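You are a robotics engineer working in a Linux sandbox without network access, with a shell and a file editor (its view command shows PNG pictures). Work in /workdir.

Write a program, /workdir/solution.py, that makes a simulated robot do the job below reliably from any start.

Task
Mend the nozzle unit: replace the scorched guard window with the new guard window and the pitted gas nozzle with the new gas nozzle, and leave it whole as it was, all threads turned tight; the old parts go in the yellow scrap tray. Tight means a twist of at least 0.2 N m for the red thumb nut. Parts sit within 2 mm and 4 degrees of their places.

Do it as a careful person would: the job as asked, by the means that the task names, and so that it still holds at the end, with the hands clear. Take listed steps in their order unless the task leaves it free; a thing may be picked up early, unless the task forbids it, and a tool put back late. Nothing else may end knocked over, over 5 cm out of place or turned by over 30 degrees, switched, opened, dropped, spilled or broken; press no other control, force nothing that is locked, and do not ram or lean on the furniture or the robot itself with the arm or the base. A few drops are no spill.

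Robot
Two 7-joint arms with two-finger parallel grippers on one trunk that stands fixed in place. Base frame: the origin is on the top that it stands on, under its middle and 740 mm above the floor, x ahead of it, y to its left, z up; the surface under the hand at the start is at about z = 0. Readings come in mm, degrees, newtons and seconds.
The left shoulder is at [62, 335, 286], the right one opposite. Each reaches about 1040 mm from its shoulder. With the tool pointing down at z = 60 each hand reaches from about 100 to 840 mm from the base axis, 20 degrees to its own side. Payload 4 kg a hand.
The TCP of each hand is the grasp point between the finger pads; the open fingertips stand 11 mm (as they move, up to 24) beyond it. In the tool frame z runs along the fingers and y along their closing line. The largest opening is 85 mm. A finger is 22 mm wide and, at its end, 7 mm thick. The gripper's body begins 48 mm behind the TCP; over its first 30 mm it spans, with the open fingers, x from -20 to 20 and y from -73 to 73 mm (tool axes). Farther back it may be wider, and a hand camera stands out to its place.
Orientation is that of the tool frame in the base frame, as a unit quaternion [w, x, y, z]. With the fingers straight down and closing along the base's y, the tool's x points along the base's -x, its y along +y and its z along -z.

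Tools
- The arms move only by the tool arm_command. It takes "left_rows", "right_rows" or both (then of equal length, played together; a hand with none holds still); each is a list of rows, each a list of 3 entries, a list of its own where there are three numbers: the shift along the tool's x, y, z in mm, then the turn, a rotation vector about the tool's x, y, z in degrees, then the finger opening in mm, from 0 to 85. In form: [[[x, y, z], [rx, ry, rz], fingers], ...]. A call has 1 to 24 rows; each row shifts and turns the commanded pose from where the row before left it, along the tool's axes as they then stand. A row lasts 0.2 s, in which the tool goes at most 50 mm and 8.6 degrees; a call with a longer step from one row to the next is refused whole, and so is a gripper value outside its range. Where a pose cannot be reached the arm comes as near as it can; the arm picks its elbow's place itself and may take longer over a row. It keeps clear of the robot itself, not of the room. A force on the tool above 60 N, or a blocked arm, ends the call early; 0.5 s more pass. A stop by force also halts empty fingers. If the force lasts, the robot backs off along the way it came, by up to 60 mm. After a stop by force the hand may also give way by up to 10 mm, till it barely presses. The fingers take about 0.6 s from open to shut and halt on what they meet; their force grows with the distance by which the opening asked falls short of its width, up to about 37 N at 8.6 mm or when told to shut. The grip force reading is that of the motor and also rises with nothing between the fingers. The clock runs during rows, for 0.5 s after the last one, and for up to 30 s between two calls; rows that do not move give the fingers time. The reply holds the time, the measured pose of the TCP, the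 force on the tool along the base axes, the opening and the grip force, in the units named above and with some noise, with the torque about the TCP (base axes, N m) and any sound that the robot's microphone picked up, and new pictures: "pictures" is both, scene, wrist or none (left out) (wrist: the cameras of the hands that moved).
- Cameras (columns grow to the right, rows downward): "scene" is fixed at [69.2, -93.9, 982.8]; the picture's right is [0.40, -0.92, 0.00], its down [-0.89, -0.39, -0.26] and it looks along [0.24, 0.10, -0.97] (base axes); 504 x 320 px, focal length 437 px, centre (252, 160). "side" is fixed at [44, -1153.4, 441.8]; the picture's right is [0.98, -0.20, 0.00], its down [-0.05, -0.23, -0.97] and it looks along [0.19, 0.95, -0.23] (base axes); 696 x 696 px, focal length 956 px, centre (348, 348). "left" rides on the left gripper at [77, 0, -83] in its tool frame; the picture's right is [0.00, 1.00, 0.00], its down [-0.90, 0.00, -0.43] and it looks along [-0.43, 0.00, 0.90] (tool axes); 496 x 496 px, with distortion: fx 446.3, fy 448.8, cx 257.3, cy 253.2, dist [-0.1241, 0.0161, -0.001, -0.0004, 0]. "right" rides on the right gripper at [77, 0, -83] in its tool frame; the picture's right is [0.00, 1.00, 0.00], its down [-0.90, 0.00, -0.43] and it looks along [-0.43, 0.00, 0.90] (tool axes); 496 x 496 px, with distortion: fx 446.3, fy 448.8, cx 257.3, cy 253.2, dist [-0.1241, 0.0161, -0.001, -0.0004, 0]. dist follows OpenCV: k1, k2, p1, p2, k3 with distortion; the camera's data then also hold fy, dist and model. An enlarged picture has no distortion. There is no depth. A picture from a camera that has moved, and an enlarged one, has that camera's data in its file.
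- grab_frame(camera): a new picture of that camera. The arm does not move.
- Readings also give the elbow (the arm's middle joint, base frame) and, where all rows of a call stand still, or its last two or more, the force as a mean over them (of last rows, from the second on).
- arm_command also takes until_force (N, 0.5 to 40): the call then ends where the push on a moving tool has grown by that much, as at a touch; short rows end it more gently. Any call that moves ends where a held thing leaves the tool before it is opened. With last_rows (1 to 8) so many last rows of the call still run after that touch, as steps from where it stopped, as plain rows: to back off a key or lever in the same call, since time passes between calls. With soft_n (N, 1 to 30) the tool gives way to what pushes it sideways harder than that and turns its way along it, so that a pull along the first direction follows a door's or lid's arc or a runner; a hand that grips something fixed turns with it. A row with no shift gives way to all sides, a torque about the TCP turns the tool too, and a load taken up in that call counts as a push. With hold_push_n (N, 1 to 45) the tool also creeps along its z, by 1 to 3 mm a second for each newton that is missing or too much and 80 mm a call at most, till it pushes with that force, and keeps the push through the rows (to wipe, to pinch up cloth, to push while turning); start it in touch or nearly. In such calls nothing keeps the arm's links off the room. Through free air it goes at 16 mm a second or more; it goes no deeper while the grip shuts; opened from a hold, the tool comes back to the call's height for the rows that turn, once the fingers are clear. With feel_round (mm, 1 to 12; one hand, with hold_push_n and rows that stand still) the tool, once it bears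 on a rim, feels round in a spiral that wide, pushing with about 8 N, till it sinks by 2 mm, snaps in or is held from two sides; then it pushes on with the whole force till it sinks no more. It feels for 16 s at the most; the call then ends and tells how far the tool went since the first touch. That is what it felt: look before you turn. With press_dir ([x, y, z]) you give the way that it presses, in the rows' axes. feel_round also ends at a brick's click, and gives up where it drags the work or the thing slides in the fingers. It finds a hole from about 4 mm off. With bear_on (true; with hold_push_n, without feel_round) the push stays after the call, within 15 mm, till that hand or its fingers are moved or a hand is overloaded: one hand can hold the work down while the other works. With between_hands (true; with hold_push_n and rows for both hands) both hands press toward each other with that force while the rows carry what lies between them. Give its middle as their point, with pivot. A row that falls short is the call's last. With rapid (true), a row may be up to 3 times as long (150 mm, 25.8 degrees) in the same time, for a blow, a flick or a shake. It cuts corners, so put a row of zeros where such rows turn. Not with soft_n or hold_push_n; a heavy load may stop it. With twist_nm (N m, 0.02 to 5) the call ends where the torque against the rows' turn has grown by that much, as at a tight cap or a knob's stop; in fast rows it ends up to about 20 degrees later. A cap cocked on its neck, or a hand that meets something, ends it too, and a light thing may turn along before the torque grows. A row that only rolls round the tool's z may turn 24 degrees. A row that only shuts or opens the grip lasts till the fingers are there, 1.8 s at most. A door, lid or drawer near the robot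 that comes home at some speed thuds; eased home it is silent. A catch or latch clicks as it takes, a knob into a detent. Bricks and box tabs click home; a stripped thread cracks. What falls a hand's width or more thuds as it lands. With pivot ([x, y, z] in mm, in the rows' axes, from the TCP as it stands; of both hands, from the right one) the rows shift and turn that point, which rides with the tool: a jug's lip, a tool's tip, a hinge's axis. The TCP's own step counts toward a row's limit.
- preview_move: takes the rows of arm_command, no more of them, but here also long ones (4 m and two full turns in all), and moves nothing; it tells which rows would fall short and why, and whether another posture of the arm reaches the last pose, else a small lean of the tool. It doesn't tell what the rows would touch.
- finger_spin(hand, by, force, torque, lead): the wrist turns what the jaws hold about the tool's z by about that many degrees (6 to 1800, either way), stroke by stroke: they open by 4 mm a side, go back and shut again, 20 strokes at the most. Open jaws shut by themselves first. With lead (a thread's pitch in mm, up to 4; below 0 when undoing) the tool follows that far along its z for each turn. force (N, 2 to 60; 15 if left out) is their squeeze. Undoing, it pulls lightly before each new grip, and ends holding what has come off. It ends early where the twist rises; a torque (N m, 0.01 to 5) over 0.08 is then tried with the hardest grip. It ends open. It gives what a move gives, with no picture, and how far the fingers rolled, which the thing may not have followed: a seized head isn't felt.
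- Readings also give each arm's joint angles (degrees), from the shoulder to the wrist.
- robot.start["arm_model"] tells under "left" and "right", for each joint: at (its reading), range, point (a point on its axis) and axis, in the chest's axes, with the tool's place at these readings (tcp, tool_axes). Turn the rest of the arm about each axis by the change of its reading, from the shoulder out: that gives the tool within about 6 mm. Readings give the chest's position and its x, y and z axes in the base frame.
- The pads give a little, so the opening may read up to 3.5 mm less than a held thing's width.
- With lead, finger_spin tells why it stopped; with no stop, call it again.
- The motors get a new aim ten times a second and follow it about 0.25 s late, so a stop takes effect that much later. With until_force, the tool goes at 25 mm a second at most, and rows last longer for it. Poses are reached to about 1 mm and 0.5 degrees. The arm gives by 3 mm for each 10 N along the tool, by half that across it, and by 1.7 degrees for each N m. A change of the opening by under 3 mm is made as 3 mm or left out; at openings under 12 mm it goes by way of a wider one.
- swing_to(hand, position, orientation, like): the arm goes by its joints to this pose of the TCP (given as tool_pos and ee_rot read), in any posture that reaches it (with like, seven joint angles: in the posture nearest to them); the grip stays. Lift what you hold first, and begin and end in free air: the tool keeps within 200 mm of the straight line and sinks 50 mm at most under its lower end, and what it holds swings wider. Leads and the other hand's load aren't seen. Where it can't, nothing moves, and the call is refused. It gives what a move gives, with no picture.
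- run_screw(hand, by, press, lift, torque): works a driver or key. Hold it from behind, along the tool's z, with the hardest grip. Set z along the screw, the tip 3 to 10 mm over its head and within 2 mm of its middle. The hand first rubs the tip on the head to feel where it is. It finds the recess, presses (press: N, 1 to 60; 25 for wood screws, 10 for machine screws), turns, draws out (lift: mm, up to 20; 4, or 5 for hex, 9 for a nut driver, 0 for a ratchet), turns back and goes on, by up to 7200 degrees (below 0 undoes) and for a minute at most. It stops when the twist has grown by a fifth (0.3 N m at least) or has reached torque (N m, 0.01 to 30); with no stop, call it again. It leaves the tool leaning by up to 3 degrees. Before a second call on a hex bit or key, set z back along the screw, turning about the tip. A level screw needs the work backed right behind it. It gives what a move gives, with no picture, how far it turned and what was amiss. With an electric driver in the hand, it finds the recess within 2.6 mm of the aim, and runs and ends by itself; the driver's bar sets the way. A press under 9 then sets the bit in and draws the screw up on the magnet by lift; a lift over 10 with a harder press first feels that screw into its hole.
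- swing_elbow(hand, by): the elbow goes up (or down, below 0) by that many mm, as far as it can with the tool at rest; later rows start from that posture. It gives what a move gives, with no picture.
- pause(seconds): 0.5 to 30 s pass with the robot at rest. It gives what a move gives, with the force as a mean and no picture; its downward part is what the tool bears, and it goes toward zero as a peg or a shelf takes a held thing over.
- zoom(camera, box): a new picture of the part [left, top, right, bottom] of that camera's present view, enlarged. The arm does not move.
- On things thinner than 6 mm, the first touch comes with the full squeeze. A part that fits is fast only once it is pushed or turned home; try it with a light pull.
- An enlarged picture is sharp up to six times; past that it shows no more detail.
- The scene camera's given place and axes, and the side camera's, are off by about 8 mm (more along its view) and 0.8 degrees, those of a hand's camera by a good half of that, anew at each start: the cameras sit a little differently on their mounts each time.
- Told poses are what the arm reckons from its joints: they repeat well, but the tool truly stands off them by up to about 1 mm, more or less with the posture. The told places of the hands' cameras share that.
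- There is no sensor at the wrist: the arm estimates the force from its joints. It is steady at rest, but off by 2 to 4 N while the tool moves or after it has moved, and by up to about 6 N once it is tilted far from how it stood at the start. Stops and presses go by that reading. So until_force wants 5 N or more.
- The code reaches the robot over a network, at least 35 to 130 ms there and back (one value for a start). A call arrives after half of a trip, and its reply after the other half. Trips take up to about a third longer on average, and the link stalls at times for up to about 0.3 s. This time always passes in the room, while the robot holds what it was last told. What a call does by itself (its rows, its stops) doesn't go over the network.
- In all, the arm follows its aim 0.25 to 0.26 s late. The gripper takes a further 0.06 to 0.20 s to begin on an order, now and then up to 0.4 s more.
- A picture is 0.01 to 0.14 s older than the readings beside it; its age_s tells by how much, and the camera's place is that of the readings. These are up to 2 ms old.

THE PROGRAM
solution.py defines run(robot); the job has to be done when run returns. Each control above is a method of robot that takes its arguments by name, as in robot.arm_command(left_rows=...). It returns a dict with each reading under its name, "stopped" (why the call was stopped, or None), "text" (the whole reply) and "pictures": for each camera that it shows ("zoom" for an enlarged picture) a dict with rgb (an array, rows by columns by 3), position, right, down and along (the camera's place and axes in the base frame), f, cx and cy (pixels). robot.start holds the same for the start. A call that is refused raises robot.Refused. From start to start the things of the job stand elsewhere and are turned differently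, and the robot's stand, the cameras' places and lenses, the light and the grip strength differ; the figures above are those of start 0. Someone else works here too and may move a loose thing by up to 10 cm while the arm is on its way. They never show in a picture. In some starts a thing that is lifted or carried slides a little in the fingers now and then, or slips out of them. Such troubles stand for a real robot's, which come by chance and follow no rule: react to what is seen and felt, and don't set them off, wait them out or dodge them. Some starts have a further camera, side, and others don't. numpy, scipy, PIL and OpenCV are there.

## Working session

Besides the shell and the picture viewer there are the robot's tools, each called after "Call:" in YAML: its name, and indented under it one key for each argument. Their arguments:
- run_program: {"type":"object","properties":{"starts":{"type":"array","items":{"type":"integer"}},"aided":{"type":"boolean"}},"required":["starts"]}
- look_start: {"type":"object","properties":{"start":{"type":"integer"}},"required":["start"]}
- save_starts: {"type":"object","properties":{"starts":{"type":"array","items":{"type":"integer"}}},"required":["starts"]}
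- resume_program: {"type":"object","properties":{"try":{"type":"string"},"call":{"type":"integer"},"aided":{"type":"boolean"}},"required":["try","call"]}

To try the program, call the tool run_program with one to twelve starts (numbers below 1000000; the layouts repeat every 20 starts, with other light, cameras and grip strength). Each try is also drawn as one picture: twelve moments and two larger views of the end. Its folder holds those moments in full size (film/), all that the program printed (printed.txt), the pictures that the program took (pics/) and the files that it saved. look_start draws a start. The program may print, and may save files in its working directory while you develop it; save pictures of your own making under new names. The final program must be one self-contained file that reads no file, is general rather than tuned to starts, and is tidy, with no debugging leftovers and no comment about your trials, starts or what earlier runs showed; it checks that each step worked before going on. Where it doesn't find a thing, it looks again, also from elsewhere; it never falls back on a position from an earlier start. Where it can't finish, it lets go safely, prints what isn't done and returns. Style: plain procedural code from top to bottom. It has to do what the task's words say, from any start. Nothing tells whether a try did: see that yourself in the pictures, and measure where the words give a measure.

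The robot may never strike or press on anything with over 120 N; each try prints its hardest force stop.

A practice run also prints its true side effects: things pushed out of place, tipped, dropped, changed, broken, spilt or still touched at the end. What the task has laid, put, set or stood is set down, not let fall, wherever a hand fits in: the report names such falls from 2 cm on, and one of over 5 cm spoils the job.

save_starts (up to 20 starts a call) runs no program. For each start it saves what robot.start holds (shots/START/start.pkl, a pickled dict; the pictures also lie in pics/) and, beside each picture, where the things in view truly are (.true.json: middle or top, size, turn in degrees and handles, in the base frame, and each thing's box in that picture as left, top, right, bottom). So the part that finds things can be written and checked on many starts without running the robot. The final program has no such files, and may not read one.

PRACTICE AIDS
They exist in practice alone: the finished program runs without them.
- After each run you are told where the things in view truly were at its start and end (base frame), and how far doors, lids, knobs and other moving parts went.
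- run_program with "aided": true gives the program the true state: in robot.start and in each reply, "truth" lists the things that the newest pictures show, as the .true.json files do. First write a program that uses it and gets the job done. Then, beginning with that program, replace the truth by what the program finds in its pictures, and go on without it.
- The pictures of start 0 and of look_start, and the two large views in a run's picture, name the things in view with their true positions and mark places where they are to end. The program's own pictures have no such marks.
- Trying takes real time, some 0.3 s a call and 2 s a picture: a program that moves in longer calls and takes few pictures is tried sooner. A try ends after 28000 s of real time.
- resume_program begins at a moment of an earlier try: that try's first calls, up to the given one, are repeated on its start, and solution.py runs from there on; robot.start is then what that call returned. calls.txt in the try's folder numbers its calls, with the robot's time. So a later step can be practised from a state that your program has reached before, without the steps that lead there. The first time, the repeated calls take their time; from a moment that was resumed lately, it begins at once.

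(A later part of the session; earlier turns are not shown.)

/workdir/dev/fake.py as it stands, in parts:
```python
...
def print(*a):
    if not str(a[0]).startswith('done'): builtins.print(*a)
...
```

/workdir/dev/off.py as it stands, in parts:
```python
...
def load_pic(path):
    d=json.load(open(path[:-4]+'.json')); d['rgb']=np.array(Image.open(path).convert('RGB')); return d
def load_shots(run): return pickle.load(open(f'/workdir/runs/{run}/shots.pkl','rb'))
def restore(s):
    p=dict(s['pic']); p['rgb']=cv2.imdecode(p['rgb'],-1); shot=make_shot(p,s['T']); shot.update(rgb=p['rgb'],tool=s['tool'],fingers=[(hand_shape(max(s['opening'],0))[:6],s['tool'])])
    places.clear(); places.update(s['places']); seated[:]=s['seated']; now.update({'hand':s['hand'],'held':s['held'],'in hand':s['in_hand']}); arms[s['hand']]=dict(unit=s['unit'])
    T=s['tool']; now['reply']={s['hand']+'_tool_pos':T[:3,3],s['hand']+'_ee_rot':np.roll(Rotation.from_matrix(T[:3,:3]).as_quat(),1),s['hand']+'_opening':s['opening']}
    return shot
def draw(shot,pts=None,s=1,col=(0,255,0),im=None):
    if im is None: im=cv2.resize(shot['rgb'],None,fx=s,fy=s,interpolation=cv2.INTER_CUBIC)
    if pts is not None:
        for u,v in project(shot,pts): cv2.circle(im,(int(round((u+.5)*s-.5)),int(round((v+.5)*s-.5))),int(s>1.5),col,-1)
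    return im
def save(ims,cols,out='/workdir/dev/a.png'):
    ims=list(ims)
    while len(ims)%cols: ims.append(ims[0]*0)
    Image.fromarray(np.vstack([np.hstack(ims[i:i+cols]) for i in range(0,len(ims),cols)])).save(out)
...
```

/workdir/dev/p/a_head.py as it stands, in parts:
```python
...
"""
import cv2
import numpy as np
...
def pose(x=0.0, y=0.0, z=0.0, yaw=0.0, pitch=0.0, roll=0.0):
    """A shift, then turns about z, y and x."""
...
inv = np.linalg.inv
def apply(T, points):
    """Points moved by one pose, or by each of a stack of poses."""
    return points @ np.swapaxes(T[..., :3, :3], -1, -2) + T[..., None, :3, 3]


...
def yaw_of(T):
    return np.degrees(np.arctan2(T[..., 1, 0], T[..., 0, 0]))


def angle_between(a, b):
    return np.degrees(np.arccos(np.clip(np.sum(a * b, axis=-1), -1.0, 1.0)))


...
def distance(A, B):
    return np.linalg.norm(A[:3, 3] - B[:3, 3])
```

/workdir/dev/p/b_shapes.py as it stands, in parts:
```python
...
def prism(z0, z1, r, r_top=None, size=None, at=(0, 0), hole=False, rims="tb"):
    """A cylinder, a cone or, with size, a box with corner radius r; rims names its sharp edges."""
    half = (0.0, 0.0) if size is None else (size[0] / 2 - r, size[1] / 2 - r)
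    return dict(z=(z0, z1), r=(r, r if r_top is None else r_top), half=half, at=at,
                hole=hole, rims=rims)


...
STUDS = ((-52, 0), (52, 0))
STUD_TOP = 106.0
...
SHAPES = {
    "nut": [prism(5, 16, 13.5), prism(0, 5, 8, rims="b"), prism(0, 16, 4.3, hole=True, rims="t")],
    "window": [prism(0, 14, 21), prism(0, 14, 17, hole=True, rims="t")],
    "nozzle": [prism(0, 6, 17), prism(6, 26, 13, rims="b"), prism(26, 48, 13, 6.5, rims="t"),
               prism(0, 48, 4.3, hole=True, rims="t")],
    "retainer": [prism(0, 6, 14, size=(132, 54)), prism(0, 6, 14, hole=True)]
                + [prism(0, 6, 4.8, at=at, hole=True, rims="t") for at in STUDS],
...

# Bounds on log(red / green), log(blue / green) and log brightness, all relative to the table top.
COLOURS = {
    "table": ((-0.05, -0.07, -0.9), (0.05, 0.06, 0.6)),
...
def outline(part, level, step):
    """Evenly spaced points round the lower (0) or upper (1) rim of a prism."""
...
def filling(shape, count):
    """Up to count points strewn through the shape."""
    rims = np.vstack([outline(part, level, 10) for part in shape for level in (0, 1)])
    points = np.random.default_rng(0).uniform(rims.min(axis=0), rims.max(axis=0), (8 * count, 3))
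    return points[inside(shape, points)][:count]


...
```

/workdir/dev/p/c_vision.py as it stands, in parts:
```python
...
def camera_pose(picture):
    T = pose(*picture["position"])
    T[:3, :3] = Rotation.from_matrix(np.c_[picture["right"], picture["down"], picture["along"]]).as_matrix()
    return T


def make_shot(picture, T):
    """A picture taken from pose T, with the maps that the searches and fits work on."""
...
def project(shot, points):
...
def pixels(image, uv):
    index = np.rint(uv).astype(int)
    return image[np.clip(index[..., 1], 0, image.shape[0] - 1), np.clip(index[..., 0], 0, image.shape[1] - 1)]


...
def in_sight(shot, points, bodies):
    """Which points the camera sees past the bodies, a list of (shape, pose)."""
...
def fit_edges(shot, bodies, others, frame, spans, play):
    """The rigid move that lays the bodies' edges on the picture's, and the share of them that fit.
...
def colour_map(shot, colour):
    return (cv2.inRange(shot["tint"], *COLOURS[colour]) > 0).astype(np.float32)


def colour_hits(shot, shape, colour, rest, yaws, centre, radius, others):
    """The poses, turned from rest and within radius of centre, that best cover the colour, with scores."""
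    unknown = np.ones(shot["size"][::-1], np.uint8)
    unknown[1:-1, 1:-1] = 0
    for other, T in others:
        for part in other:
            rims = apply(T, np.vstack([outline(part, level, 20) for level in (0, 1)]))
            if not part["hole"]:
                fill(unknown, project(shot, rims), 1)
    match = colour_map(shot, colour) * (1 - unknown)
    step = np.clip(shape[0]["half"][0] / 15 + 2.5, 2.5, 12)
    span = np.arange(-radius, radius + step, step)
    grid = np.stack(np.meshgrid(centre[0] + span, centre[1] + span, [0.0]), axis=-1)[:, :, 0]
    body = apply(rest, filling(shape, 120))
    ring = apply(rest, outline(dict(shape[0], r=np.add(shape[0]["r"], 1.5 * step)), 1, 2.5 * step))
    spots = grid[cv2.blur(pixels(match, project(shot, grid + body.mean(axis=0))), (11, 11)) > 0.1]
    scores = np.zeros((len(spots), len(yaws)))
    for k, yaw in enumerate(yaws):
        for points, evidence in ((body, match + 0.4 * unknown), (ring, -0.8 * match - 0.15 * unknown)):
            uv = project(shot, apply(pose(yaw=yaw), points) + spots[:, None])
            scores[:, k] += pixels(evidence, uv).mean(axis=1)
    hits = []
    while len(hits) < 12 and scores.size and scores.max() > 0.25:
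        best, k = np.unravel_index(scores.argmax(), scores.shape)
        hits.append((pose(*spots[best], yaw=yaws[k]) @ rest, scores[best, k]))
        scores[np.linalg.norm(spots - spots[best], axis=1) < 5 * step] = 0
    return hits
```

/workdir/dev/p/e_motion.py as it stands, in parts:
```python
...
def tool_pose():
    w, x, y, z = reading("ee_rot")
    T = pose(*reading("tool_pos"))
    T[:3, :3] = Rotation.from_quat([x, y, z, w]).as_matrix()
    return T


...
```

```bash
cd /workdir; cp -r dev/p dev/p_v1; python3 - <<'E'
import re
def sub(path, old, new):
    s=open(path).read(); assert s.count(old)==1,(path,old[:60],s.count(old)); open(path,'w').write(s.replace(old,new))
B='dev/p/b_shapes.py'; C='dev/p/c_vision.py'
sub(B,'''prism(0, 16, 4.3, hole=True, rims="t")],
    "window": [prism(0, 14, 21), prism(0, 14, 17, hole=True, rims="t")],''','''prism(0, 16, 4.3, hole=True)],
    "window": [prism(0, 14, 21), prism(0, 14, 17, hole=True, rims="t")],''')
sub(B,'''               prism(0, 48, 4.3, hole=True, rims="t")],
    "retainer"''','''               prism(0, 48, 4.3, hole=True, rims="t"), prism(0, 26, 10.5, hole=True, rims="b")],
    "retainer"''')
sub(B,'''
# Bounds on log(red''','''# The ways in which a thing can rest on a level face, the usual one first.
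RESTS = {
    "nut": [pose(), pose(0, 9, 13.5, roll=90), pose(0, -9, 13.5, roll=-90), pose(z=16, roll=180)],
    "window": [pose(), pose(0, 7, 21, roll=90), pose(0, -7, 21, roll=-90)],
    "nozzle": [pose(), pose(0, 20, 17.85, roll=101.3), pose(0, -20, 17.85, roll=-101.3)],
    "retainer": [pose()], "block": [pose()], "tray": [pose()], "leaflet": [pose(z=132.5, roll=63)],
}

# Bounds on log(red''')
sub(C,'''def colour_hits(shot, shape, colour, rest, yaws, centre, radius, others):
    """The poses, turned from rest and within radius of centre, that best cover the colour, with scores."""''',
'''def colour_hits(shot, shape, colour, ground, rest, yaws, centre, radius, others):
    """The poses, turned from rest and within radius of centre, that best cover the colour, with scores.

    Round the shape there should be the ground colour or, with none given, any but its own."""''')
sub(C,'''    step = np.clip(shape[0]["half"][0] / 15''','''    alien = (1 - colour_map(shot, ground)) * (1 - unknown) if ground else match
    step = np.clip(shape[0]["half"][0] / 15''')
sub(C,'(ring, -0.8 * match - 0.15 * unknown)','(ring, -0.4 * (match + alien) - 0.15 * unknown)')
E
cat > dev/p/d_world.py <<'E'
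# ---------------------------------------------------------------- what is known

COLOUR_OF = {"old window": "brown", "new window": "brass", "old nozzle": "burnt", "new nozzle": "copper",
             "block": "blue", "retainer": "white", "first nut": "red", "second nut": "red",
             "tray": "yellow", "leaflet": "white"}
SEATS = {"stand": pose(), "old window": pose(z=62), "new window": pose(z=62), "block": pose(z=66),
         "old nozzle": pose(z=86), "new nozzle": pose(z=86), "retainer": pose(z=92),
         "first nut": pose(*STUDS[0], 98), "second nut": pose(*STUDS[1], 98)}
PLATE_TOPS = {"stand": 66, "block": 92, "retainer": 98}
ROUND = ("nut", "window", "nozzle")
TRAY_FLOOR, TRAY_HALF = 4.0, (66, 56)

now = {}        # the robot, its last reply, the working hand, what that holds and how
arms = {}       # for each hand: shoulder, opening asked, camera mount, where it sees the unit
places = {}     # poses of the things that stand free
seated = []     # the parts that make up the unit at present


def kind(name):
    return name.split()[-1]


def where(name):
    if name in seated:
        return arms[now["hand"]]["unit"] @ SEATS[name]
    if name == now["held"]:
        return tool_pose() @ now["in hand"]
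    return places[name]


def bodies(names):
    return [(SHAPES[kind(name)], where(name)) for name in names]


def all_but(*names):
    return bodies(name for name in seated + list(places) + [now["held"]] if name and name not in names)


def is_over(T, face, half):
    return bool(np.all(np.abs((inv(face) @ T)[:2, 3]) < half))


def in_tray(name):
    return name in places and name in SEATS and is_over(places[name], places["tray"], TRAY_HALF)


def on_unit(name, T):
    return name in SEATS and T[2, 3] > 50


def upright(T):
    return T[2, 2] > 0.95


def measure(shot, name, T, frame, spans, play):
    """The thing's pose near T and how well it fits the picture; (None, 0) if it isn't there."""
    shape, others = SHAPES[kind(name)], all_but(name) + shot["fingers"]
    move, fit = fit_edges(shot, [(shape, T)], others, frame, spans, play)
    points = apply(move @ T, filling(shape, 150))
    points = points[in_sight(shot, points, others)]
    colour = pixels(colour_map(shot, COLOUR_OF[name]), project(shot, points)).sum() / max(len(points), 25)
    return (move @ T, fit + colour) if fit > 0.45 and colour > (0.1 if fit > 0.85 else 0.4) else (None, 0)


def measure_resting(shot, name, T, span):
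    """Measures a thing that rests within span of T. On the unit it may also sit high or cocked."""
    turn = 5 if kind(name) not in ROUND else 12 if abs(T[2, 2]) < 0.5 else 0
    cocked = 7 if on_unit(name, T) else 0
    frame = pose(*T[:3, 3], yaw=yaw_of(T))
    return measure(shot, name, T, frame, (span, span, cocked, turn, cocked, 0), (20, 20, cocked, 2 * turn, cocked, cocked))


def faces(name):
    """The level faces a thing may rest on: what they belong to, their colour, their pose, half their size."""
    yield [], None if name == "leaflet" else "table", pose(), (np.inf, np.inf)
    if name in SEATS:
        plates = [plate for plate in PLATE_TOPS if plate in seated]
        yield ["tray"], "yellow", places["tray"] @ pose(z=TRAY_FLOOR), TRAY_HALF
        yield plates, None, where("stand") @ pose(z=6), (65, 48)
        for height in (PLATE_TOPS[plates[-1]], STUD_TOP - 3):
            yield plates, None, where("stand") @ pose(z=height), (75, 35)


def spot(shot, name, centre, radius, ways=None):
    """Searches a picture for a thing, in so many of the ways in which it may rest, and notes its place."""
    best, best_merit = None, 0.0
    for rest, (bearers, ground, face, half) in list(product(RESTS[kind(name)], faces(name)))[:ways]:
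        if name == "leaflet":
            yaws = yaw_of(where("stand")) + np.r_[-32:33:4, 148:213:4]
        elif kind(name) in ROUND and abs(rest[2, 2]) > 0.5:
            yaws = [0.0]
        else:
            yaws = np.arange(-90.0, 90.0, 7.5) + yaw_of(places.get(name, face))
        area = (face[:2, 3], 85) if bearers else (centre, radius)
        hits = colour_hits(shot, SHAPES[kind(name)], COLOUR_OF[name], ground, pose(z=face[2, 3]) @ rest, yaws,
                           *area, all_but(name, *bearers) + shot["fingers"])
        for T, score in [hit for hit in hits if is_over(hit[0], face, half)][:3 if bearers else 6]:
            T, merit = measure_resting(shot, name, T, dict(leaflet=24, tray=8).get(name, 5))
            if T is not None and merit + score > best_merit and (merit > 1.4 or "stand" not in bearers):
                best, best_merit = T, merit + score
    if best is not None:
        places[name] = best
    return best is not None


def back_in_seat(shot, name):
    """Whether the picture shows the part sitting properly in the unit; it is then noted as seated."""
    if name not in SEATS or distance(places[name], where("stand") @ pose(z=90)) > 130:
        return False
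    seat = where("stand") @ SEATS[name]
    T, _ = measure(shot, name, seat, seat, (1, 1, 3, 0, 0, 0), (0.6, 0.6, 5, 0.3, 3, 3))
    if T is None or distance(T, seat) > 1.6 or angle_between(T[:3, 2], seat[:3, 2]) > 3:
        return False
    del places[name]
    seated.append(name)
    return True


def whole_unit(T):
    names = ("stand", "block", "old nozzle", "retainer", "first nut", "second nut")
    return [(SHAPES[kind(name)], T @ SEATS[name]) for name in names]


def spot_unit(shot, centre, radius):
    """The pose in which a picture shows the whole unit, told by its pair of red nuts, or None."""
    hits = colour_hits(shot, SHAPES["nut"], "red", None, pose(z=98), [0.0], centre, radius, shot["fingers"])
    nuts = [T for T, score in hits if score > 0.5]
    best, best_fit = None, 0.45
    for A, B in combinations(nuts, 2):
        if abs(distance(A, B) - 104) < 12:
            dx, dy = A[:2, 3] - B[:2, 3]
            T = pose(*(A + B)[:2, 3] / 2, yaw=np.degrees(np.arctan2(dy, dx)))
            move, fit = fit_edges(shot, whole_unit(T), shot["fingers"], T @ pose(z=98),
                                  (8, 8, 14, 3, 0, 0), (10, 10, 15, 5, 1, 1))
            if fit > best_fit:
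                best, best_fit = move @ T, fit
    return best


def remeasure_unit(shot):
    """Corrects the unit's place, as the working hand reckons it, if enough of it shows."""
    frame = where("stand")
    move, fit = fit_edges(shot, bodies(seated), all_but(*seated) + shot["fingers"], frame,
                          (1.5, 1.5, 0, 0, 0, 0), (0.8, 0.8, 0, 0.3, 0, 0))
    if fit > 0.5:
        arms[now["hand"]]["unit"] = move @ frame


E
sed -i 's/^import cv2$/from itertools import combinations, product\n\nimport cv2/' dev/p/a_head.py
cat dev/t6.py | head -40; ls runs/010_start6/pics | head; ls shots/6/pics
```

```text
exec(open('/workdir/dev/off.py').read())
for s in load_shots('008_start0')[:6]:
    shot=restore(s)
    hits=colour_hits(shot,SHAPES['nut'],'red',pose(z=98),[0.0],(285,-20),110,shot['fingers'])
    print(s['n'],[round(float(sc),2) for T,sc in hits[:4]],S(spot_unit(shot,(285,-20),110)))
for i in range(20):
    st=pickle.load(open(f'/workdir/shots/{i}/start.pkl','rb')); p=st['pictures']['scene']; shot=make_shot(p,camera_pose(p))
    hits=colour_hits(shot,SHAPES['nut'],'red',pose(z=98),[0.0],(400,0),500,[])
    print(i,[round(float(sc),2) for T,sc in hits[:8]],S(spot_unit(shot,(400,0),500)))
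000_left.json
000_left.png
000_right.json
000_right.png
000_scene.json
000_scene.png
000_side.json
000_side.png
012_scene.json
012_scene.png
000_left.json
000_left.png
000_left.true.json
000_right.json
000_right.png
000_right.true.json
000_scene.json
000_scene.png
000_scene.true.json
000_side.json
000_side.png
000_side.true.json
```

```bash
cd /workdir; cat > dev/t9.py <<'E'
exec(open('/workdir/dev/off.py').read())
N={"new window": "new guard window","new nozzle": "new gas nozzle","tray":"yellow scrap tray"}
files=[f for r in sys.argv[1:] for f in sorted(glob.glob(f'/workdir/runs/{r}_start*/pics/0[01]?_scene.png')) if '000_' not in f]
seen=set()
for f in files:
    run=f.split('/')[3]
    if run in seen: continue
    seen.add(run); i=int(run.split('start')[1])%20; TR={}
    for g in sorted(glob.glob(f'/workdir/shots/{i}/pics/*.true.json')):
        for t in json.load(open(g))['things']:
            if 'centre' in t: TR[t['name']]=t
    p=load_pic(f); shot=make_shot(p,camera_pose(p)); places.clear(); seated.clear(); now.update(hand='right',held=None)
    U=spot_unit(shot,(400,0),500)
    if U is None: print(run,'no unit'); continue
    tu=np.array(TR['nozzle retainer']['centre'][:2]); U=pose(*U[:2,3],yaw=yaw_of(U)); sh=pose(*(tu-U[:2,3])); shot['T']=sh@shot['T']; arms['right']=dict(unit=sh@U)
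    seated.extend(["stand", "old window", "block", "old nozzle", "retainer", "first nut", "second nut"]); out=[]; t0=time.time()
    for name in ("leaflet", "tray", "new window", "new nozzle"):
        ok=spot(shot,name,tu,360 if name=='leaflet' else 520,1)
        if name in N: out.append(f"{name} {np.round(places[name][:2,3]-TR[N[name]]['centre'][:2]) if ok else 'NONE'}")
        elif not ok: out.append('leaflet NONE')
    print(run,' '.join(out),'%.1fs'%(time.time()-t0))
E
python3 dev/t9.py 009 010 006 005
```

```text
009_start0 tray [-3.  1.] new window [ 1. -2.] new nozzle [ 1. -2.] 1.7s
009_start1 tray [-1.  5.] new window [-4.  3.] new nozzle [-7.  0.] 2.2s
009_start2 tray [-6.  1.] new window [ 1. -1.] new nozzle [-2. -3.] 1.7sTraceback (most recent call last):
  File "/workdir/dev/t9.py", line 19, in <module>
    if name in N: out.append(f"{name} {np.round(places[name][:2,3]-TR[N[name]]['centre'][:2]) if ok else 'NONE'}")
                                                                   ~~^^^^^^^^^
KeyError: 'yellow scrap tray'
```

```bash
cd /workdir; python3 - <<'E'
s=open('dev/t9.py').read()
s=s.replace("""if ok else 'NONE'}")""","""if ok and N[name] in TR else 'NONE' if not ok else np.round(places[name][:2,3])}")""")
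open('dev/t9.py','w').write(s)
E
python3 dev/t9.py 009 010 006 005 | tail -n +4
```

```text
009_start3 tray [736. -88.] new window [ 2. -2.] new nozzle [ 1. -1.] 1.8s
010_start10 tray [-4.  8.] new window [-2. -3.] new nozzle [-1. -3.] 1.4s
010_start11 tray [-0.  1.] new window [-3. -0.] new nozzle [-6. -1.] 1.8s
010_start12 tray [-7.  1.] new window [-1. -0.] new nozzle [-1. -0.] 1.6s
010_start13 tray [-9.  5.] new window [-1. -1.] new nozzle [-3.  3.] 1.6s
010_start14 tray [ 5. -5.] new window [ 174. -681.] new nozzle [-3. -3.] 1.4sTraceback (most recent call last):
  File "/workdir/dev/t9.py", line 18, in <module>
    ok=spot(shot,name,tu,360 if name=='leaflet' else 520,1)
  File "<string>", line 443, in spot
  File "<string>", line 434, in faces
KeyError: 'tray'
```

```bash
cd /workdir; python3 - <<'E'
from PIL import Image
import numpy as np
ims=[np.array(Image.open(f'runs/{r}/pics/012_scene.png').convert('RGB').resize((756,480),Image.BICUBIC)) for r in ('009_start3','010_start14','010_start16','010_start6')]
Image.fromarray(np.vstack([np.hstack(ims[:2]),np.hstack(ims[2:])])).save('dev/a.png')
E
grep -E "spot shot (tray|new window)" runs/009_start3/log.txt runs/010_start14/log.txt runs/010_start16/log.txt | head -12 | cut -c1-200
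```

```text
runs/009_start3/log.txt: 35   66.0   spot shot tray ->  True <738.4 -89.5 -0.0|-15.0 0.0 -0.0>ERR [ 2.4 -5.5 -0. ] yaw -0.0 tilt 0 cpu 0.3
runs/009_start3/log.txt: 35   66.0   spot shot new window ->  True <587.5 16.0 -0.0|0.0 -0.0 -0.0>ERR [ 1.5 -2.  -0. ] yaw 0.0 tilt 0 cpu 0.3
runs/009_start3/log.txt:168  312.0     spot shot tray ->  True <736.8 -84.9 -0.0|-12.4 0.0 -0.0>ERR [ 0.8 -0.9 -0. ] yaw 2.6 tilt 0 cpu 0.8
runs/009_start3/log.txt:204  362.6     spot shot tray ->  True <736.0 -83.9 -0.0|-14.4 -0.0 -0.0>ERR [ 0.   0.1 -0. ] yaw 0.6 tilt 0 cpu 0.6
runs/010_start14/log.txt: 34   65.3   spot shot tray ->  True <426.2 -308.7 0.0|53.5 0.0 -0.0>ERR [ 5.2 -4.7  0. ] yaw 0.5 tilt 0 cpu 0.7
runs/010_start14/log.txt: 34   65.3   spot shot new window ->  True <257.0 293.7 -0.0|-0.0 -0.0 0.0>ERR [-6.   0.7 -0. ] yaw 0.0 tilt 0 cpu 0.4
runs/010_start16/log.txt: 34   69.2   spot shot tray ->  True <213.7 -413.6 -0.0|-74.9 0.0 -0.0>ERR [-1.3  2.4 -0. ] yaw 1.1 tilt 0 cpu 0.6
runs/010_start16/log.txt: 34   69.2   spot shot new window ->  True <120.6 -2.5 -0.0|-0.0 -0.0 0.0>ERR [ 0.6 -1.5 -0. ] yaw 0.0 tilt 0 cpu 0.1
```

View /workdir/dev/a.png

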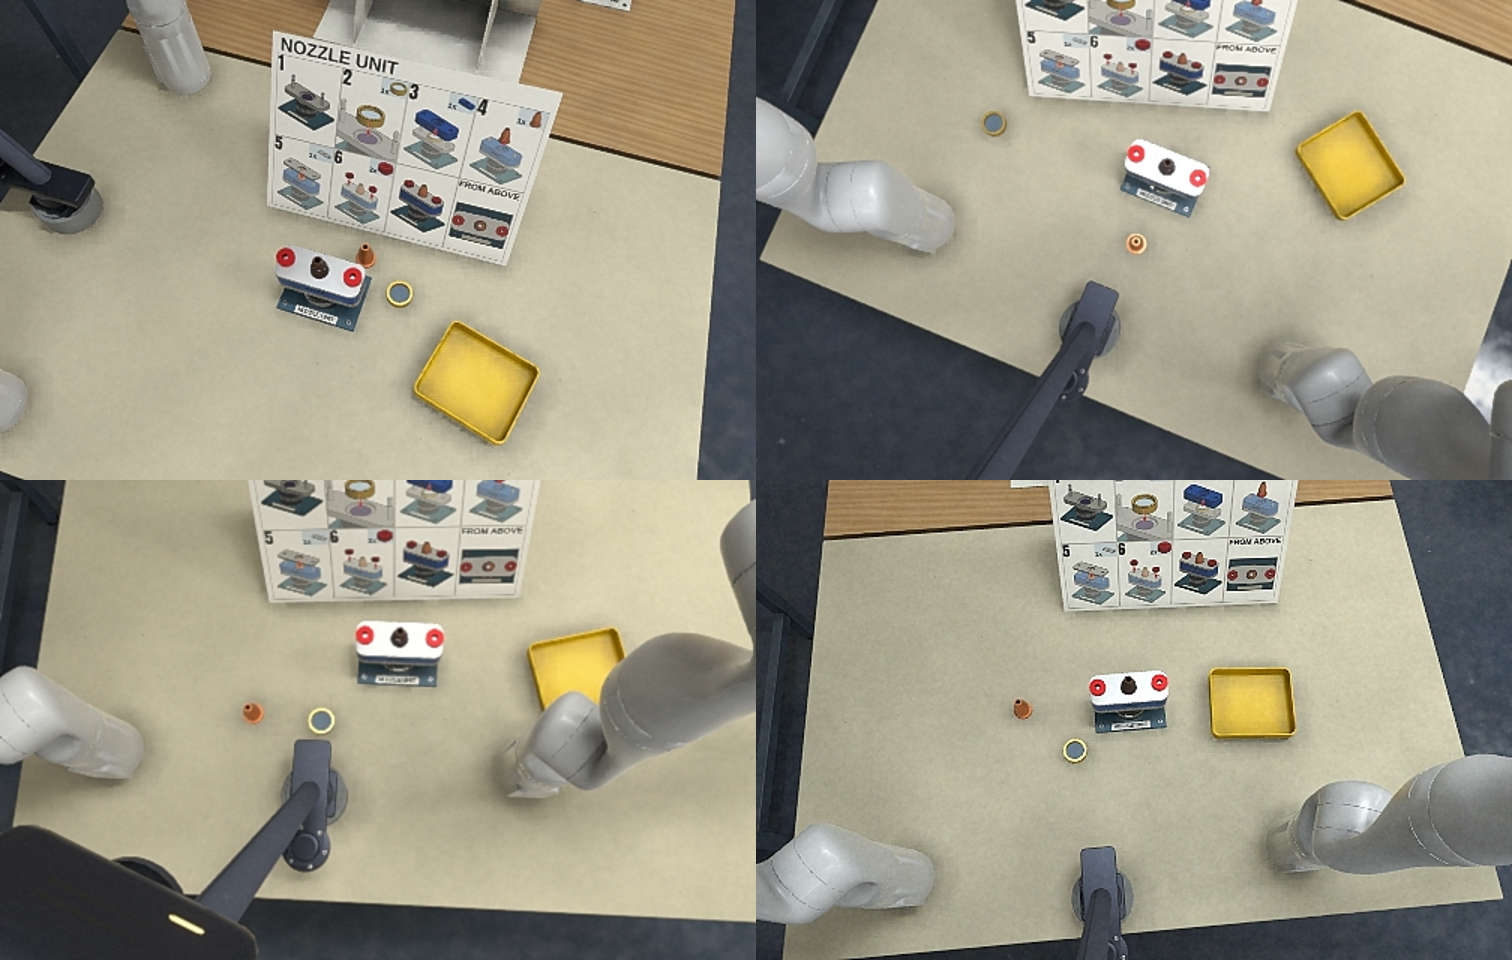

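```bash
cd /workdir; python3 - <<'E'
s=open('dev/p/d_world.py').read()
s=s.replace('''        yield ["tray"], "yellow", places["tray"] @ pose(z=TRAY_FLOOR), TRAY_HALF
''','''        yield ["tray"], "yellow", places["tray"] @ pose(z=TRAY_FLOOR), TRAY_HALF
''')
s=open('dev/t9.py').read()
s=s.replace("seen=set()","""seen=set()
import os
if os.environ.get('V'):
    _ch=colour_hits; _m=measure; _fe=fit_edges; F=[0]
    def colour_hits(*a):
        r=_ch(*a); print('  hits',a[2],[(int(T[0,3]),int(T[1,3]),round(float(s),2)) for T,s in r[:6]]); return r
    def fit_edges(*a):
        r=_fe(*a); F[0]=r[1]; return r
    def measure(*a):
        r=_m(*a); print('     ',a[1],S(r[0]),'%.2f raw %.2f'%(r[1],F[0])) if a[1]!='leaflet' else 0; return r
""").replace("    seen.add(run);","    if os.environ.get('V') and run not in os.environ['V'].split(): continue\n    seen.add(run);")
s=s.replace("        ok=spot(","        if name=='new window' and 'tray' not in places: places['tray']=pose(*TR['yellow scrap tray']['centre'][:2],yaw=TR['yellow scrap tray']['yaw'])\n        ok=spot(")
open('dev/t9.py','w').write(s)
E
V="010_start14 010_start16 010_start6" python3 dev/t9.py 010
```

```text
  hits red [(292, 22, 0.82), (292, -85, 0.7), (457, 82, 0.34), (470, 82, 0.27), (280, 27, 0.26)]
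  hits white [(429, 52, 0.66), (477, 88, 0.57), (417, 112, 0.5), (69, 340, 0.49), (477, 16, 0.49), (417, 184, 0.47)]
  hits yellow [(428, -305, 0.89), (448, -332, 0.61), (414, -338, 0.58), (448, -278, 0.51), (394, -312, 0.48), (468, -305, 0.42)]
      tray <426.4 -309.1 0.0|53.6 0.0 -0.0> 1.99 raw 0.99
      tray None 0.00 raw 0.38
      tray None 0.00 raw 0.38
      tray <439.9 -290.7 0.0|53.5 -0.0 -0.0> 1.56 raw 0.71
      tray None 0.00 raw 0.37
      tray None 0.00 raw 0.27
  hits brass [(795, -462, 0.51), (257, 295, 0.41), (437, -397, 0.4), (792, -447, 0.38), (775, -405, 0.38), (762, -375, 0.38)]
      new window None 0.00 raw 0.32
      new window <257.4 293.2 -0.0|-0.0 -0.0 0.0> 1.59 raw 0.95
      new window <437.1 -388.0 -0.0|-0.0 0.0 -0.0> 1.69 raw 0.70
      new window None 0.00 raw 0.25
      new window None 0.00 raw 0.43
      new window None 0.00 raw 0.38
  hits copper [(155, -20, 0.47)]
      new nozzle <158.2 -19.9 -0.0|-0.0 -0.0 -0.0> 1.41 raw 0.87
010_start14 tray [ 5. -5.] new window [ 174. -681.] new nozzle [-3. -3.] 1.6s
  hits red [(247, -85, 0.82), (247, -187, 0.79), (405, -102, 0.3), (237, -75, 0.26), (417, -105, 0.26), (252, -70, 0.26)]
  hits white [(127, -480, 0.69), (403, -96, 0.66), (343, -108, 0.62), (103, -408, 0.58), (55, -372, 0.52), (403, -36, 0.51)]
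  hits yellow [(224, -405, 0.51), (257, -392, 0.48), (277, -418, 0.4), (224, -371, 0.34), (251, -438, 0.27)]
      tray None 0.00 raw 0.41
      tray None 0.00 raw 0.28
      tray None 0.00 raw 0.25
      tray None 0.00 raw 0.28
      tray None 0.00 raw 0.19
  hits brass [(120, 2, 0.32)]
      new window <120.4 -3.0 -0.0|-0.0 -0.0 0.0> 1.39 raw 1.00
  hits copper [(127, 105, 0.74), (115, 102, 0.48), (122, 92, 0.39)]
      new nozzle <126.7 106.6 -0.0|-0.0 -0.0 0.0> 1.65 raw 0.75
      new nozzle <124.3 107.4 0.0|0.0 0.0 -0.0> 1.60 raw 0.76
      new nozzle <126.7 97.4 0.0|-0.0 0.0 -0.0> 1.23 raw 0.51
010_start16 tray NONE new window [ 0. -2.] new nozzle [-3. -5.] 1.3s
  hits red [(347, -115, 0.93), (347, -12, 0.9), (605, -150, 0.48), (617, -150, 0.32), (337, -5, 0.28), (337, -107, 0.27)]
  hits white [(575, -178, 0.71), (59, -430, 0.57), (515, -178, 0.56), (599, -118, 0.56), (647, -166, 0.55), (467, -142, 0.51)]
  hits yellow [(310, -295, 0.88), (344, -295, 0.63), (317, -261, 0.57), (310, -328, 0.57), (277, -288, 0.44), (344, -335, 0.43)]
      tray <316.1 -289.7 -0.0|85.9 0.0 0.0> 1.96 raw 0.98
      tray <331.9 -290.7 -0.0|85.8 0.0 -0.0> 1.50 raw 0.60
      tray <317.0 -270.1 -0.0|84.4 0.0 -0.0> 1.49 raw 0.67
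      tray <312.4 -324.0 -0.0|84.2 0.0 -0.0> 1.23 raw 0.46
      tray <283.4 -286.8 0.0|84.9 0.0 -0.0> 1.12 raw 0.46
      tray None 0.00 raw 0.14
  hits brass [(782, -485, 0.45), (810, 85, 0.42), (832, 162, 0.42), (782, -472, 0.37), (777, -590, 0.37), (777, -577, 0.37)]
      new window <780.2 -478.8 -0.0|-0.0 0.0 -0.0> 1.35 raw 0.51
      new window <811.1 80.0 0.0|0.0 -0.0 0.0> 1.51 raw 0.57
      new window <832.0 160.5 -0.0|-0.0 -0.0 0.0> 1.49 raw 0.55
      new window <780.1 -477.0 -0.0|-0.0 0.0 -0.0> 1.37 raw 0.52
      new window <769.3 -586.7 -0.0|0.0 -0.0 -0.0> 1.29 raw 0.48
      new window <769.7 -575.3 -0.0|0.0 -0.0 -0.0> 1.30 raw 0.47
  hits copper [(340, 125, 0.72), (330, 117, 0.5), (327, 130, 0.28)]
      new nozzle <339.9 126.1 -0.0|-0.0 -0.0 -0.0> 1.78 raw 0.88
      new nozzle <339.2 125.9 0.0|-0.0 0.0 -0.0> 1.77 raw 0.86
      new nozzle <339.3 126.2 0.0|0.0 -0.0 -0.0> 1.78 raw 0.87
010_start6 tray [0. 3.] new window [555.  46.] new nozzle [-3. -1.] 1.5s
```

```bash
cd /workdir; cat > dev/t10.py <<'E'
exec(open('/workdir/dev/off.py').read())
ims=[]
for i in range(20):
    st=pickle.load(open(f'/workdir/shots/{i}/start.pkl','rb')); p=st['pictures']['scene']; shot=make_shot(p,camera_pose(p))
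    t=[t for t in json.load(open(f'/workdir/shots/{i}/pics/000_scene.true.json'))['things'] if t['name']=='new guard window']
    if not t: continue
    b=t[0]['box']; u,v=int((b[0]+b[2])/2),int((b[1]+b[3])/2)
    ims.append(cv2.resize(p['rgb'][v-16:v+16,u-16:u+16],None,fx=5,fy=5,interpolation=cv2.INTER_NEAREST))
    a=np.radians(np.arange(0,360,15)); r=(b[2]-b[0])/2*0.88
    ring=pixels(shot['tint'],np.c_[(b[0]+b[2])/2+r*np.cos(a),(b[1]+b[3])/2+r*np.sin(a)])
    print(i,'glass',np.median(shot['tint'][v-2:v+3,u-2:u+3].reshape(-1,3),axis=0),'ring',np.median(ring,axis=0))
for run in ('009_start0','009_start3','010_start10','010_start13','010_start14'):
    k=0
    for s in load_shots(run):
        if s['held']=='new window' or ('new window' in s['seated'] and 'block' not in s['seated'] and not s['held'] and k<3) or (k==0 and 'old window' in s['places'] and not s['held'] and 'new window' in s['places'] and distance(s['tool'],s['places']['new window'])<100):
            shot=restore(s); k+=1; c=apply(where('new window'),np.array([[0,0,10.]])); u,v=project(shot,c)[0].astype(int)
            print(run,s['n'],s['held'],pixels(shot['tint'],np.array([[u,v]]))[0])
            ims.append(cv2.resize(np.pad(shot['rgb'],((130,130),(130,130),(0,0)))[v:v+260,u:u+260],(160,160)))
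save([i for i in ims if i.shape==(160,160,3)],9)
E
python3 dev/t10.py
```

```text
0 glass [-0.18  0.24 -0.31] ring [ 0.06 -0.25 -0.25]
1 glass [-0.17  0.25 -0.29] ring [ 0.07 -0.23 -0.17]
2 glass [-0.17  0.23 -0.3 ] ring [ 0.06 -0.17 -0.39]
3 glass [-0.17  0.24 -0.3 ] ring [ 0.02 -0.24 -0.09]
4 glass [-0.17  0.23 -0.29] ring [ 0.06 -0.2  -0.35]
5 glass [-0.17  0.23 -0.31] ring [ 0.06 -0.19 -0.34]
6 glass [-0.18  0.24 -0.3 ] ring [-0.   -0.15 -0.17]
7 glass [-0.18  0.24 -0.28] ring [-0.03 -0.14  0.12]
8 glass [-0.17  0.24 -0.33] ring [ 0.06 -0.18 -0.41]
9 glass [-0.16  0.23 -0.26] ring [ 0.03 -0.15 -0.04]
10 glass [-0.18  0.25 -0.34] ring [ 0.06 -0.22 -0.16]
11 glass [-0.17  0.25 -0.33] ring [ 0.06 -0.2  -0.27]
12 glass [-0.19  0.25 -0.32] ring [ 0.05 -0.17 -0.31]
13 glass [-0.17  0.24 -0.32] ring [ 0.06 -0.19 -0.34]
14 glass [-0.17  0.24 -0.3 ] ring [ 0.06 -0.16 -0.45]
15 glass [-0.17  0.25 -0.31] ring [ 0.07 -0.22 -0.38]
16 glass [-0.16  0.23 -0.3 ] ring [-0.02 -0.07  0.06]
17 glass [-0.18  0.25 -0.35] ring [ 0.07 -0.21 -0.45]
18 glass [-0.17  0.23 -0.31] ring [ 0.07 -0.23 -0.43]
19 glass [-0.18  0.24 -0.29] ring [-0.   -0.15 -0.08]
009_start0 217 None [-0.17  0.26 -0.2 ]
009_start0 226 new window [-0.17  0.25 -0.32]
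009_start0 235 None [ 0.   -0.02 -0.57]
009_start3 213 None [-0.18  0.25 -0.28]
009_start3 222 new window [-0.19  0.24 -0.33]
009_start3 231 None [-0.    0.01  0.16]
010_start10 212 None [-0.16  0.25 -0.23]
010_start10 221 new window [-0.19  0.25 -0.22]
010_start10 230 None [0.   0.   0.17]Traceback (most recent call last):
  File "/workdir/dev/t10.py", line 18, in <module>
    ims.append(cv2.resize(np.pad(shot['rgb'],((130,130),(130,130),(0,0)))[v:v+260,u:u+260],(160,160)))
               ~~~~~~~~~~^^^^^^^^^^^^^^^^^^^^^^^^^^^^^^^^^^^^^^^^^^^^^^^^^^^^^^^^^^^^^^^^^^^^^^^^^^^^
cv2.error: OpenCV(4.12.0) /io/opencv/modules/imgproc/src/resize.cpp:4208: error: (-215:Assertion failed) !ssize.empty() in function 'resize'
```

View /workdir/dev/a.png

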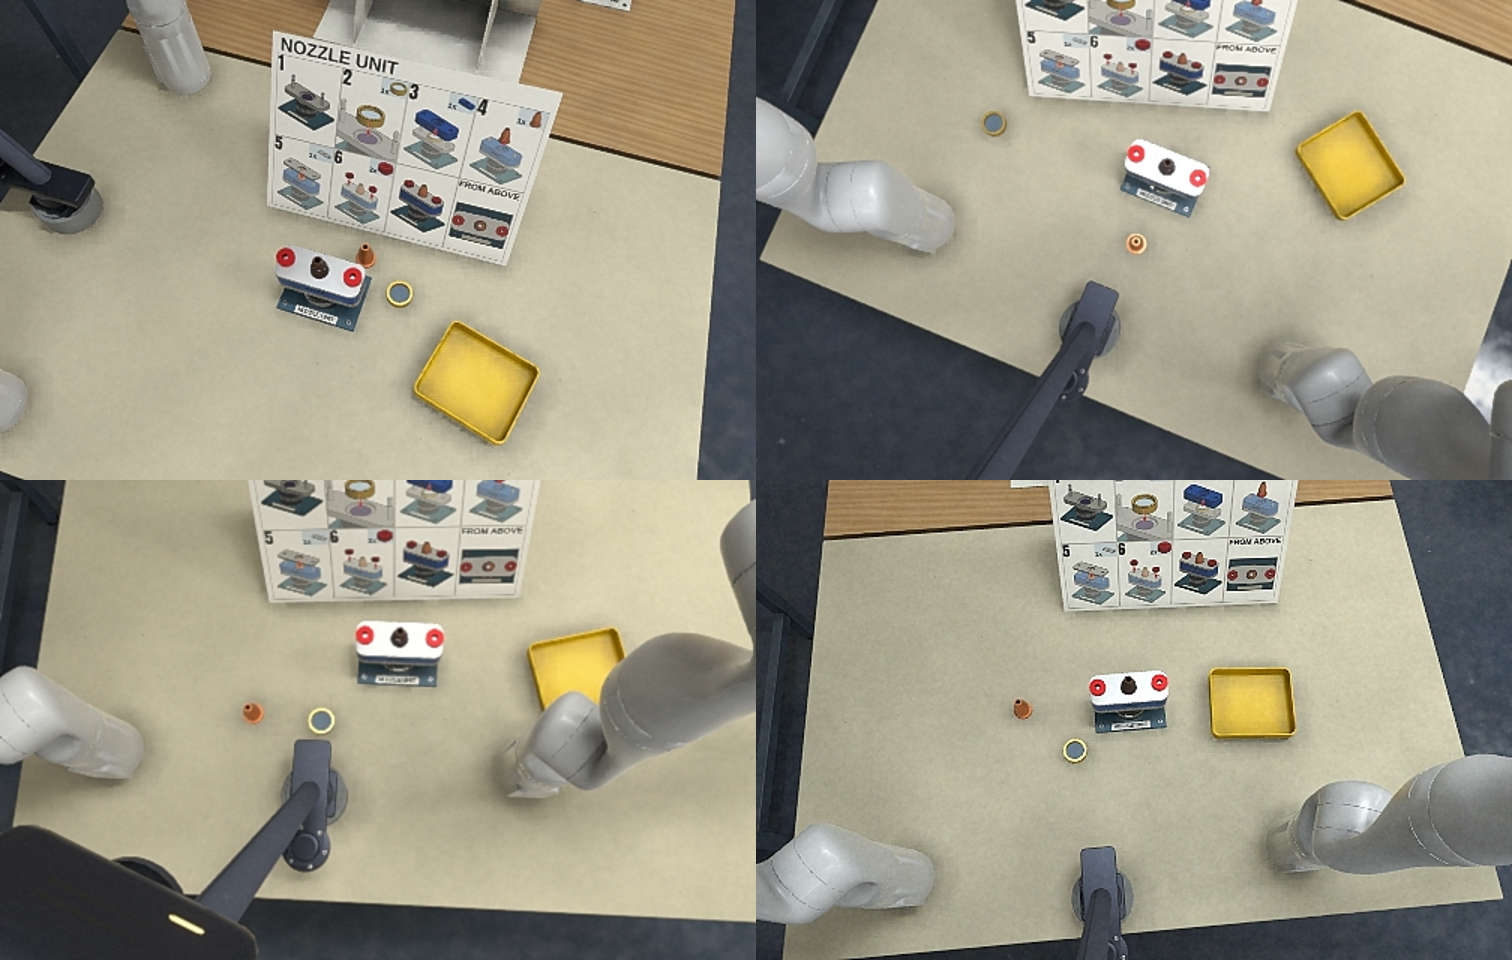

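```bash
cd /workdir; cat > dev/t10.py <<'E'
exec(open('/workdir/dev/off.py').read())
ims=[]
for run in ('009_start0','010_start10'):
    for name in ('new window','old window'):
      k=0
      for s in load_shots(run):
        shot=restore(s)
        if name not in list(places)+seated+[now['held']]: continue
        T=where(name); c=apply(T,np.array([[0,0,10.]])); uv=project(shot,c)
        if distance(s['tool'],T)<(110 if k else 80) and in_sight(shot,c+[0,0,6],all_but(name))[0] and k<5 and (uv>60).all() and (uv<436).all():
            k+=1; u,v=uv[0].astype(int)
            print(run,name,s['n'],s['held'],pixels(shot['tint'],uv)[0])
            im=shot['rgb'].copy()
            for z in (7,10): draw(shot,apply(T,outline(prism(z,z,17),0,6)),im=im,col=(255,0,0) if z==7 else (0,255,0))
            ims.append(cv2.resize(np.pad(im,((110,110),(110,110),(0,0)))[v:v+220,u:u+220],(300,300)))
save(ims,5)
E
python3 dev/t10.py
```

```text
009_start0 new window 219 None [-0.18  0.26 -0.17]
009_start0 new window 221 None [-0.18  0.25 -0.17]
009_start0 new window 226 new window [-0.17  0.25 -0.32]
009_start0 new window 231 None [-0.17  0.26 -0.37]
009_start0 new window 249 None [-0.17  0.27 -0.4 ]
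009_start0 old window 183 None [-0.03  0.15 -2.64]
009_start0 old window 185 None [-0.31  0.53 -1.87]
009_start0 old window 199 None [-0.09  0.15 -1.38]
009_start0 old window 201 None [-0.08  0.17 -1.61]
009_start0 old window 203 None [-0.04  0.15 -1.63]
010_start10 new window 214 None [-0.17  0.26 -0.18]
010_start10 new window 216 None [-0.18  0.25 -0.11]
010_start10 new window 221 new window [-0.19  0.25 -0.24]
010_start10 new window 226 None [-0.17  0.28 -0.32]
010_start10 new window 246 None [-0.41  0.52 -0.25]
010_start10 old window 178 None [-0.61  0.62 -0.13]
010_start10 old window 194 None [-0.07  0.13 -0.92]
010_start10 old window 196 None [-0.05  0.15 -0.99]
010_start10 old window 198 None [-0.07  0.13 -1.01]
010_start10 old window 203 old window [-0.06  0.13 -1.27]
```

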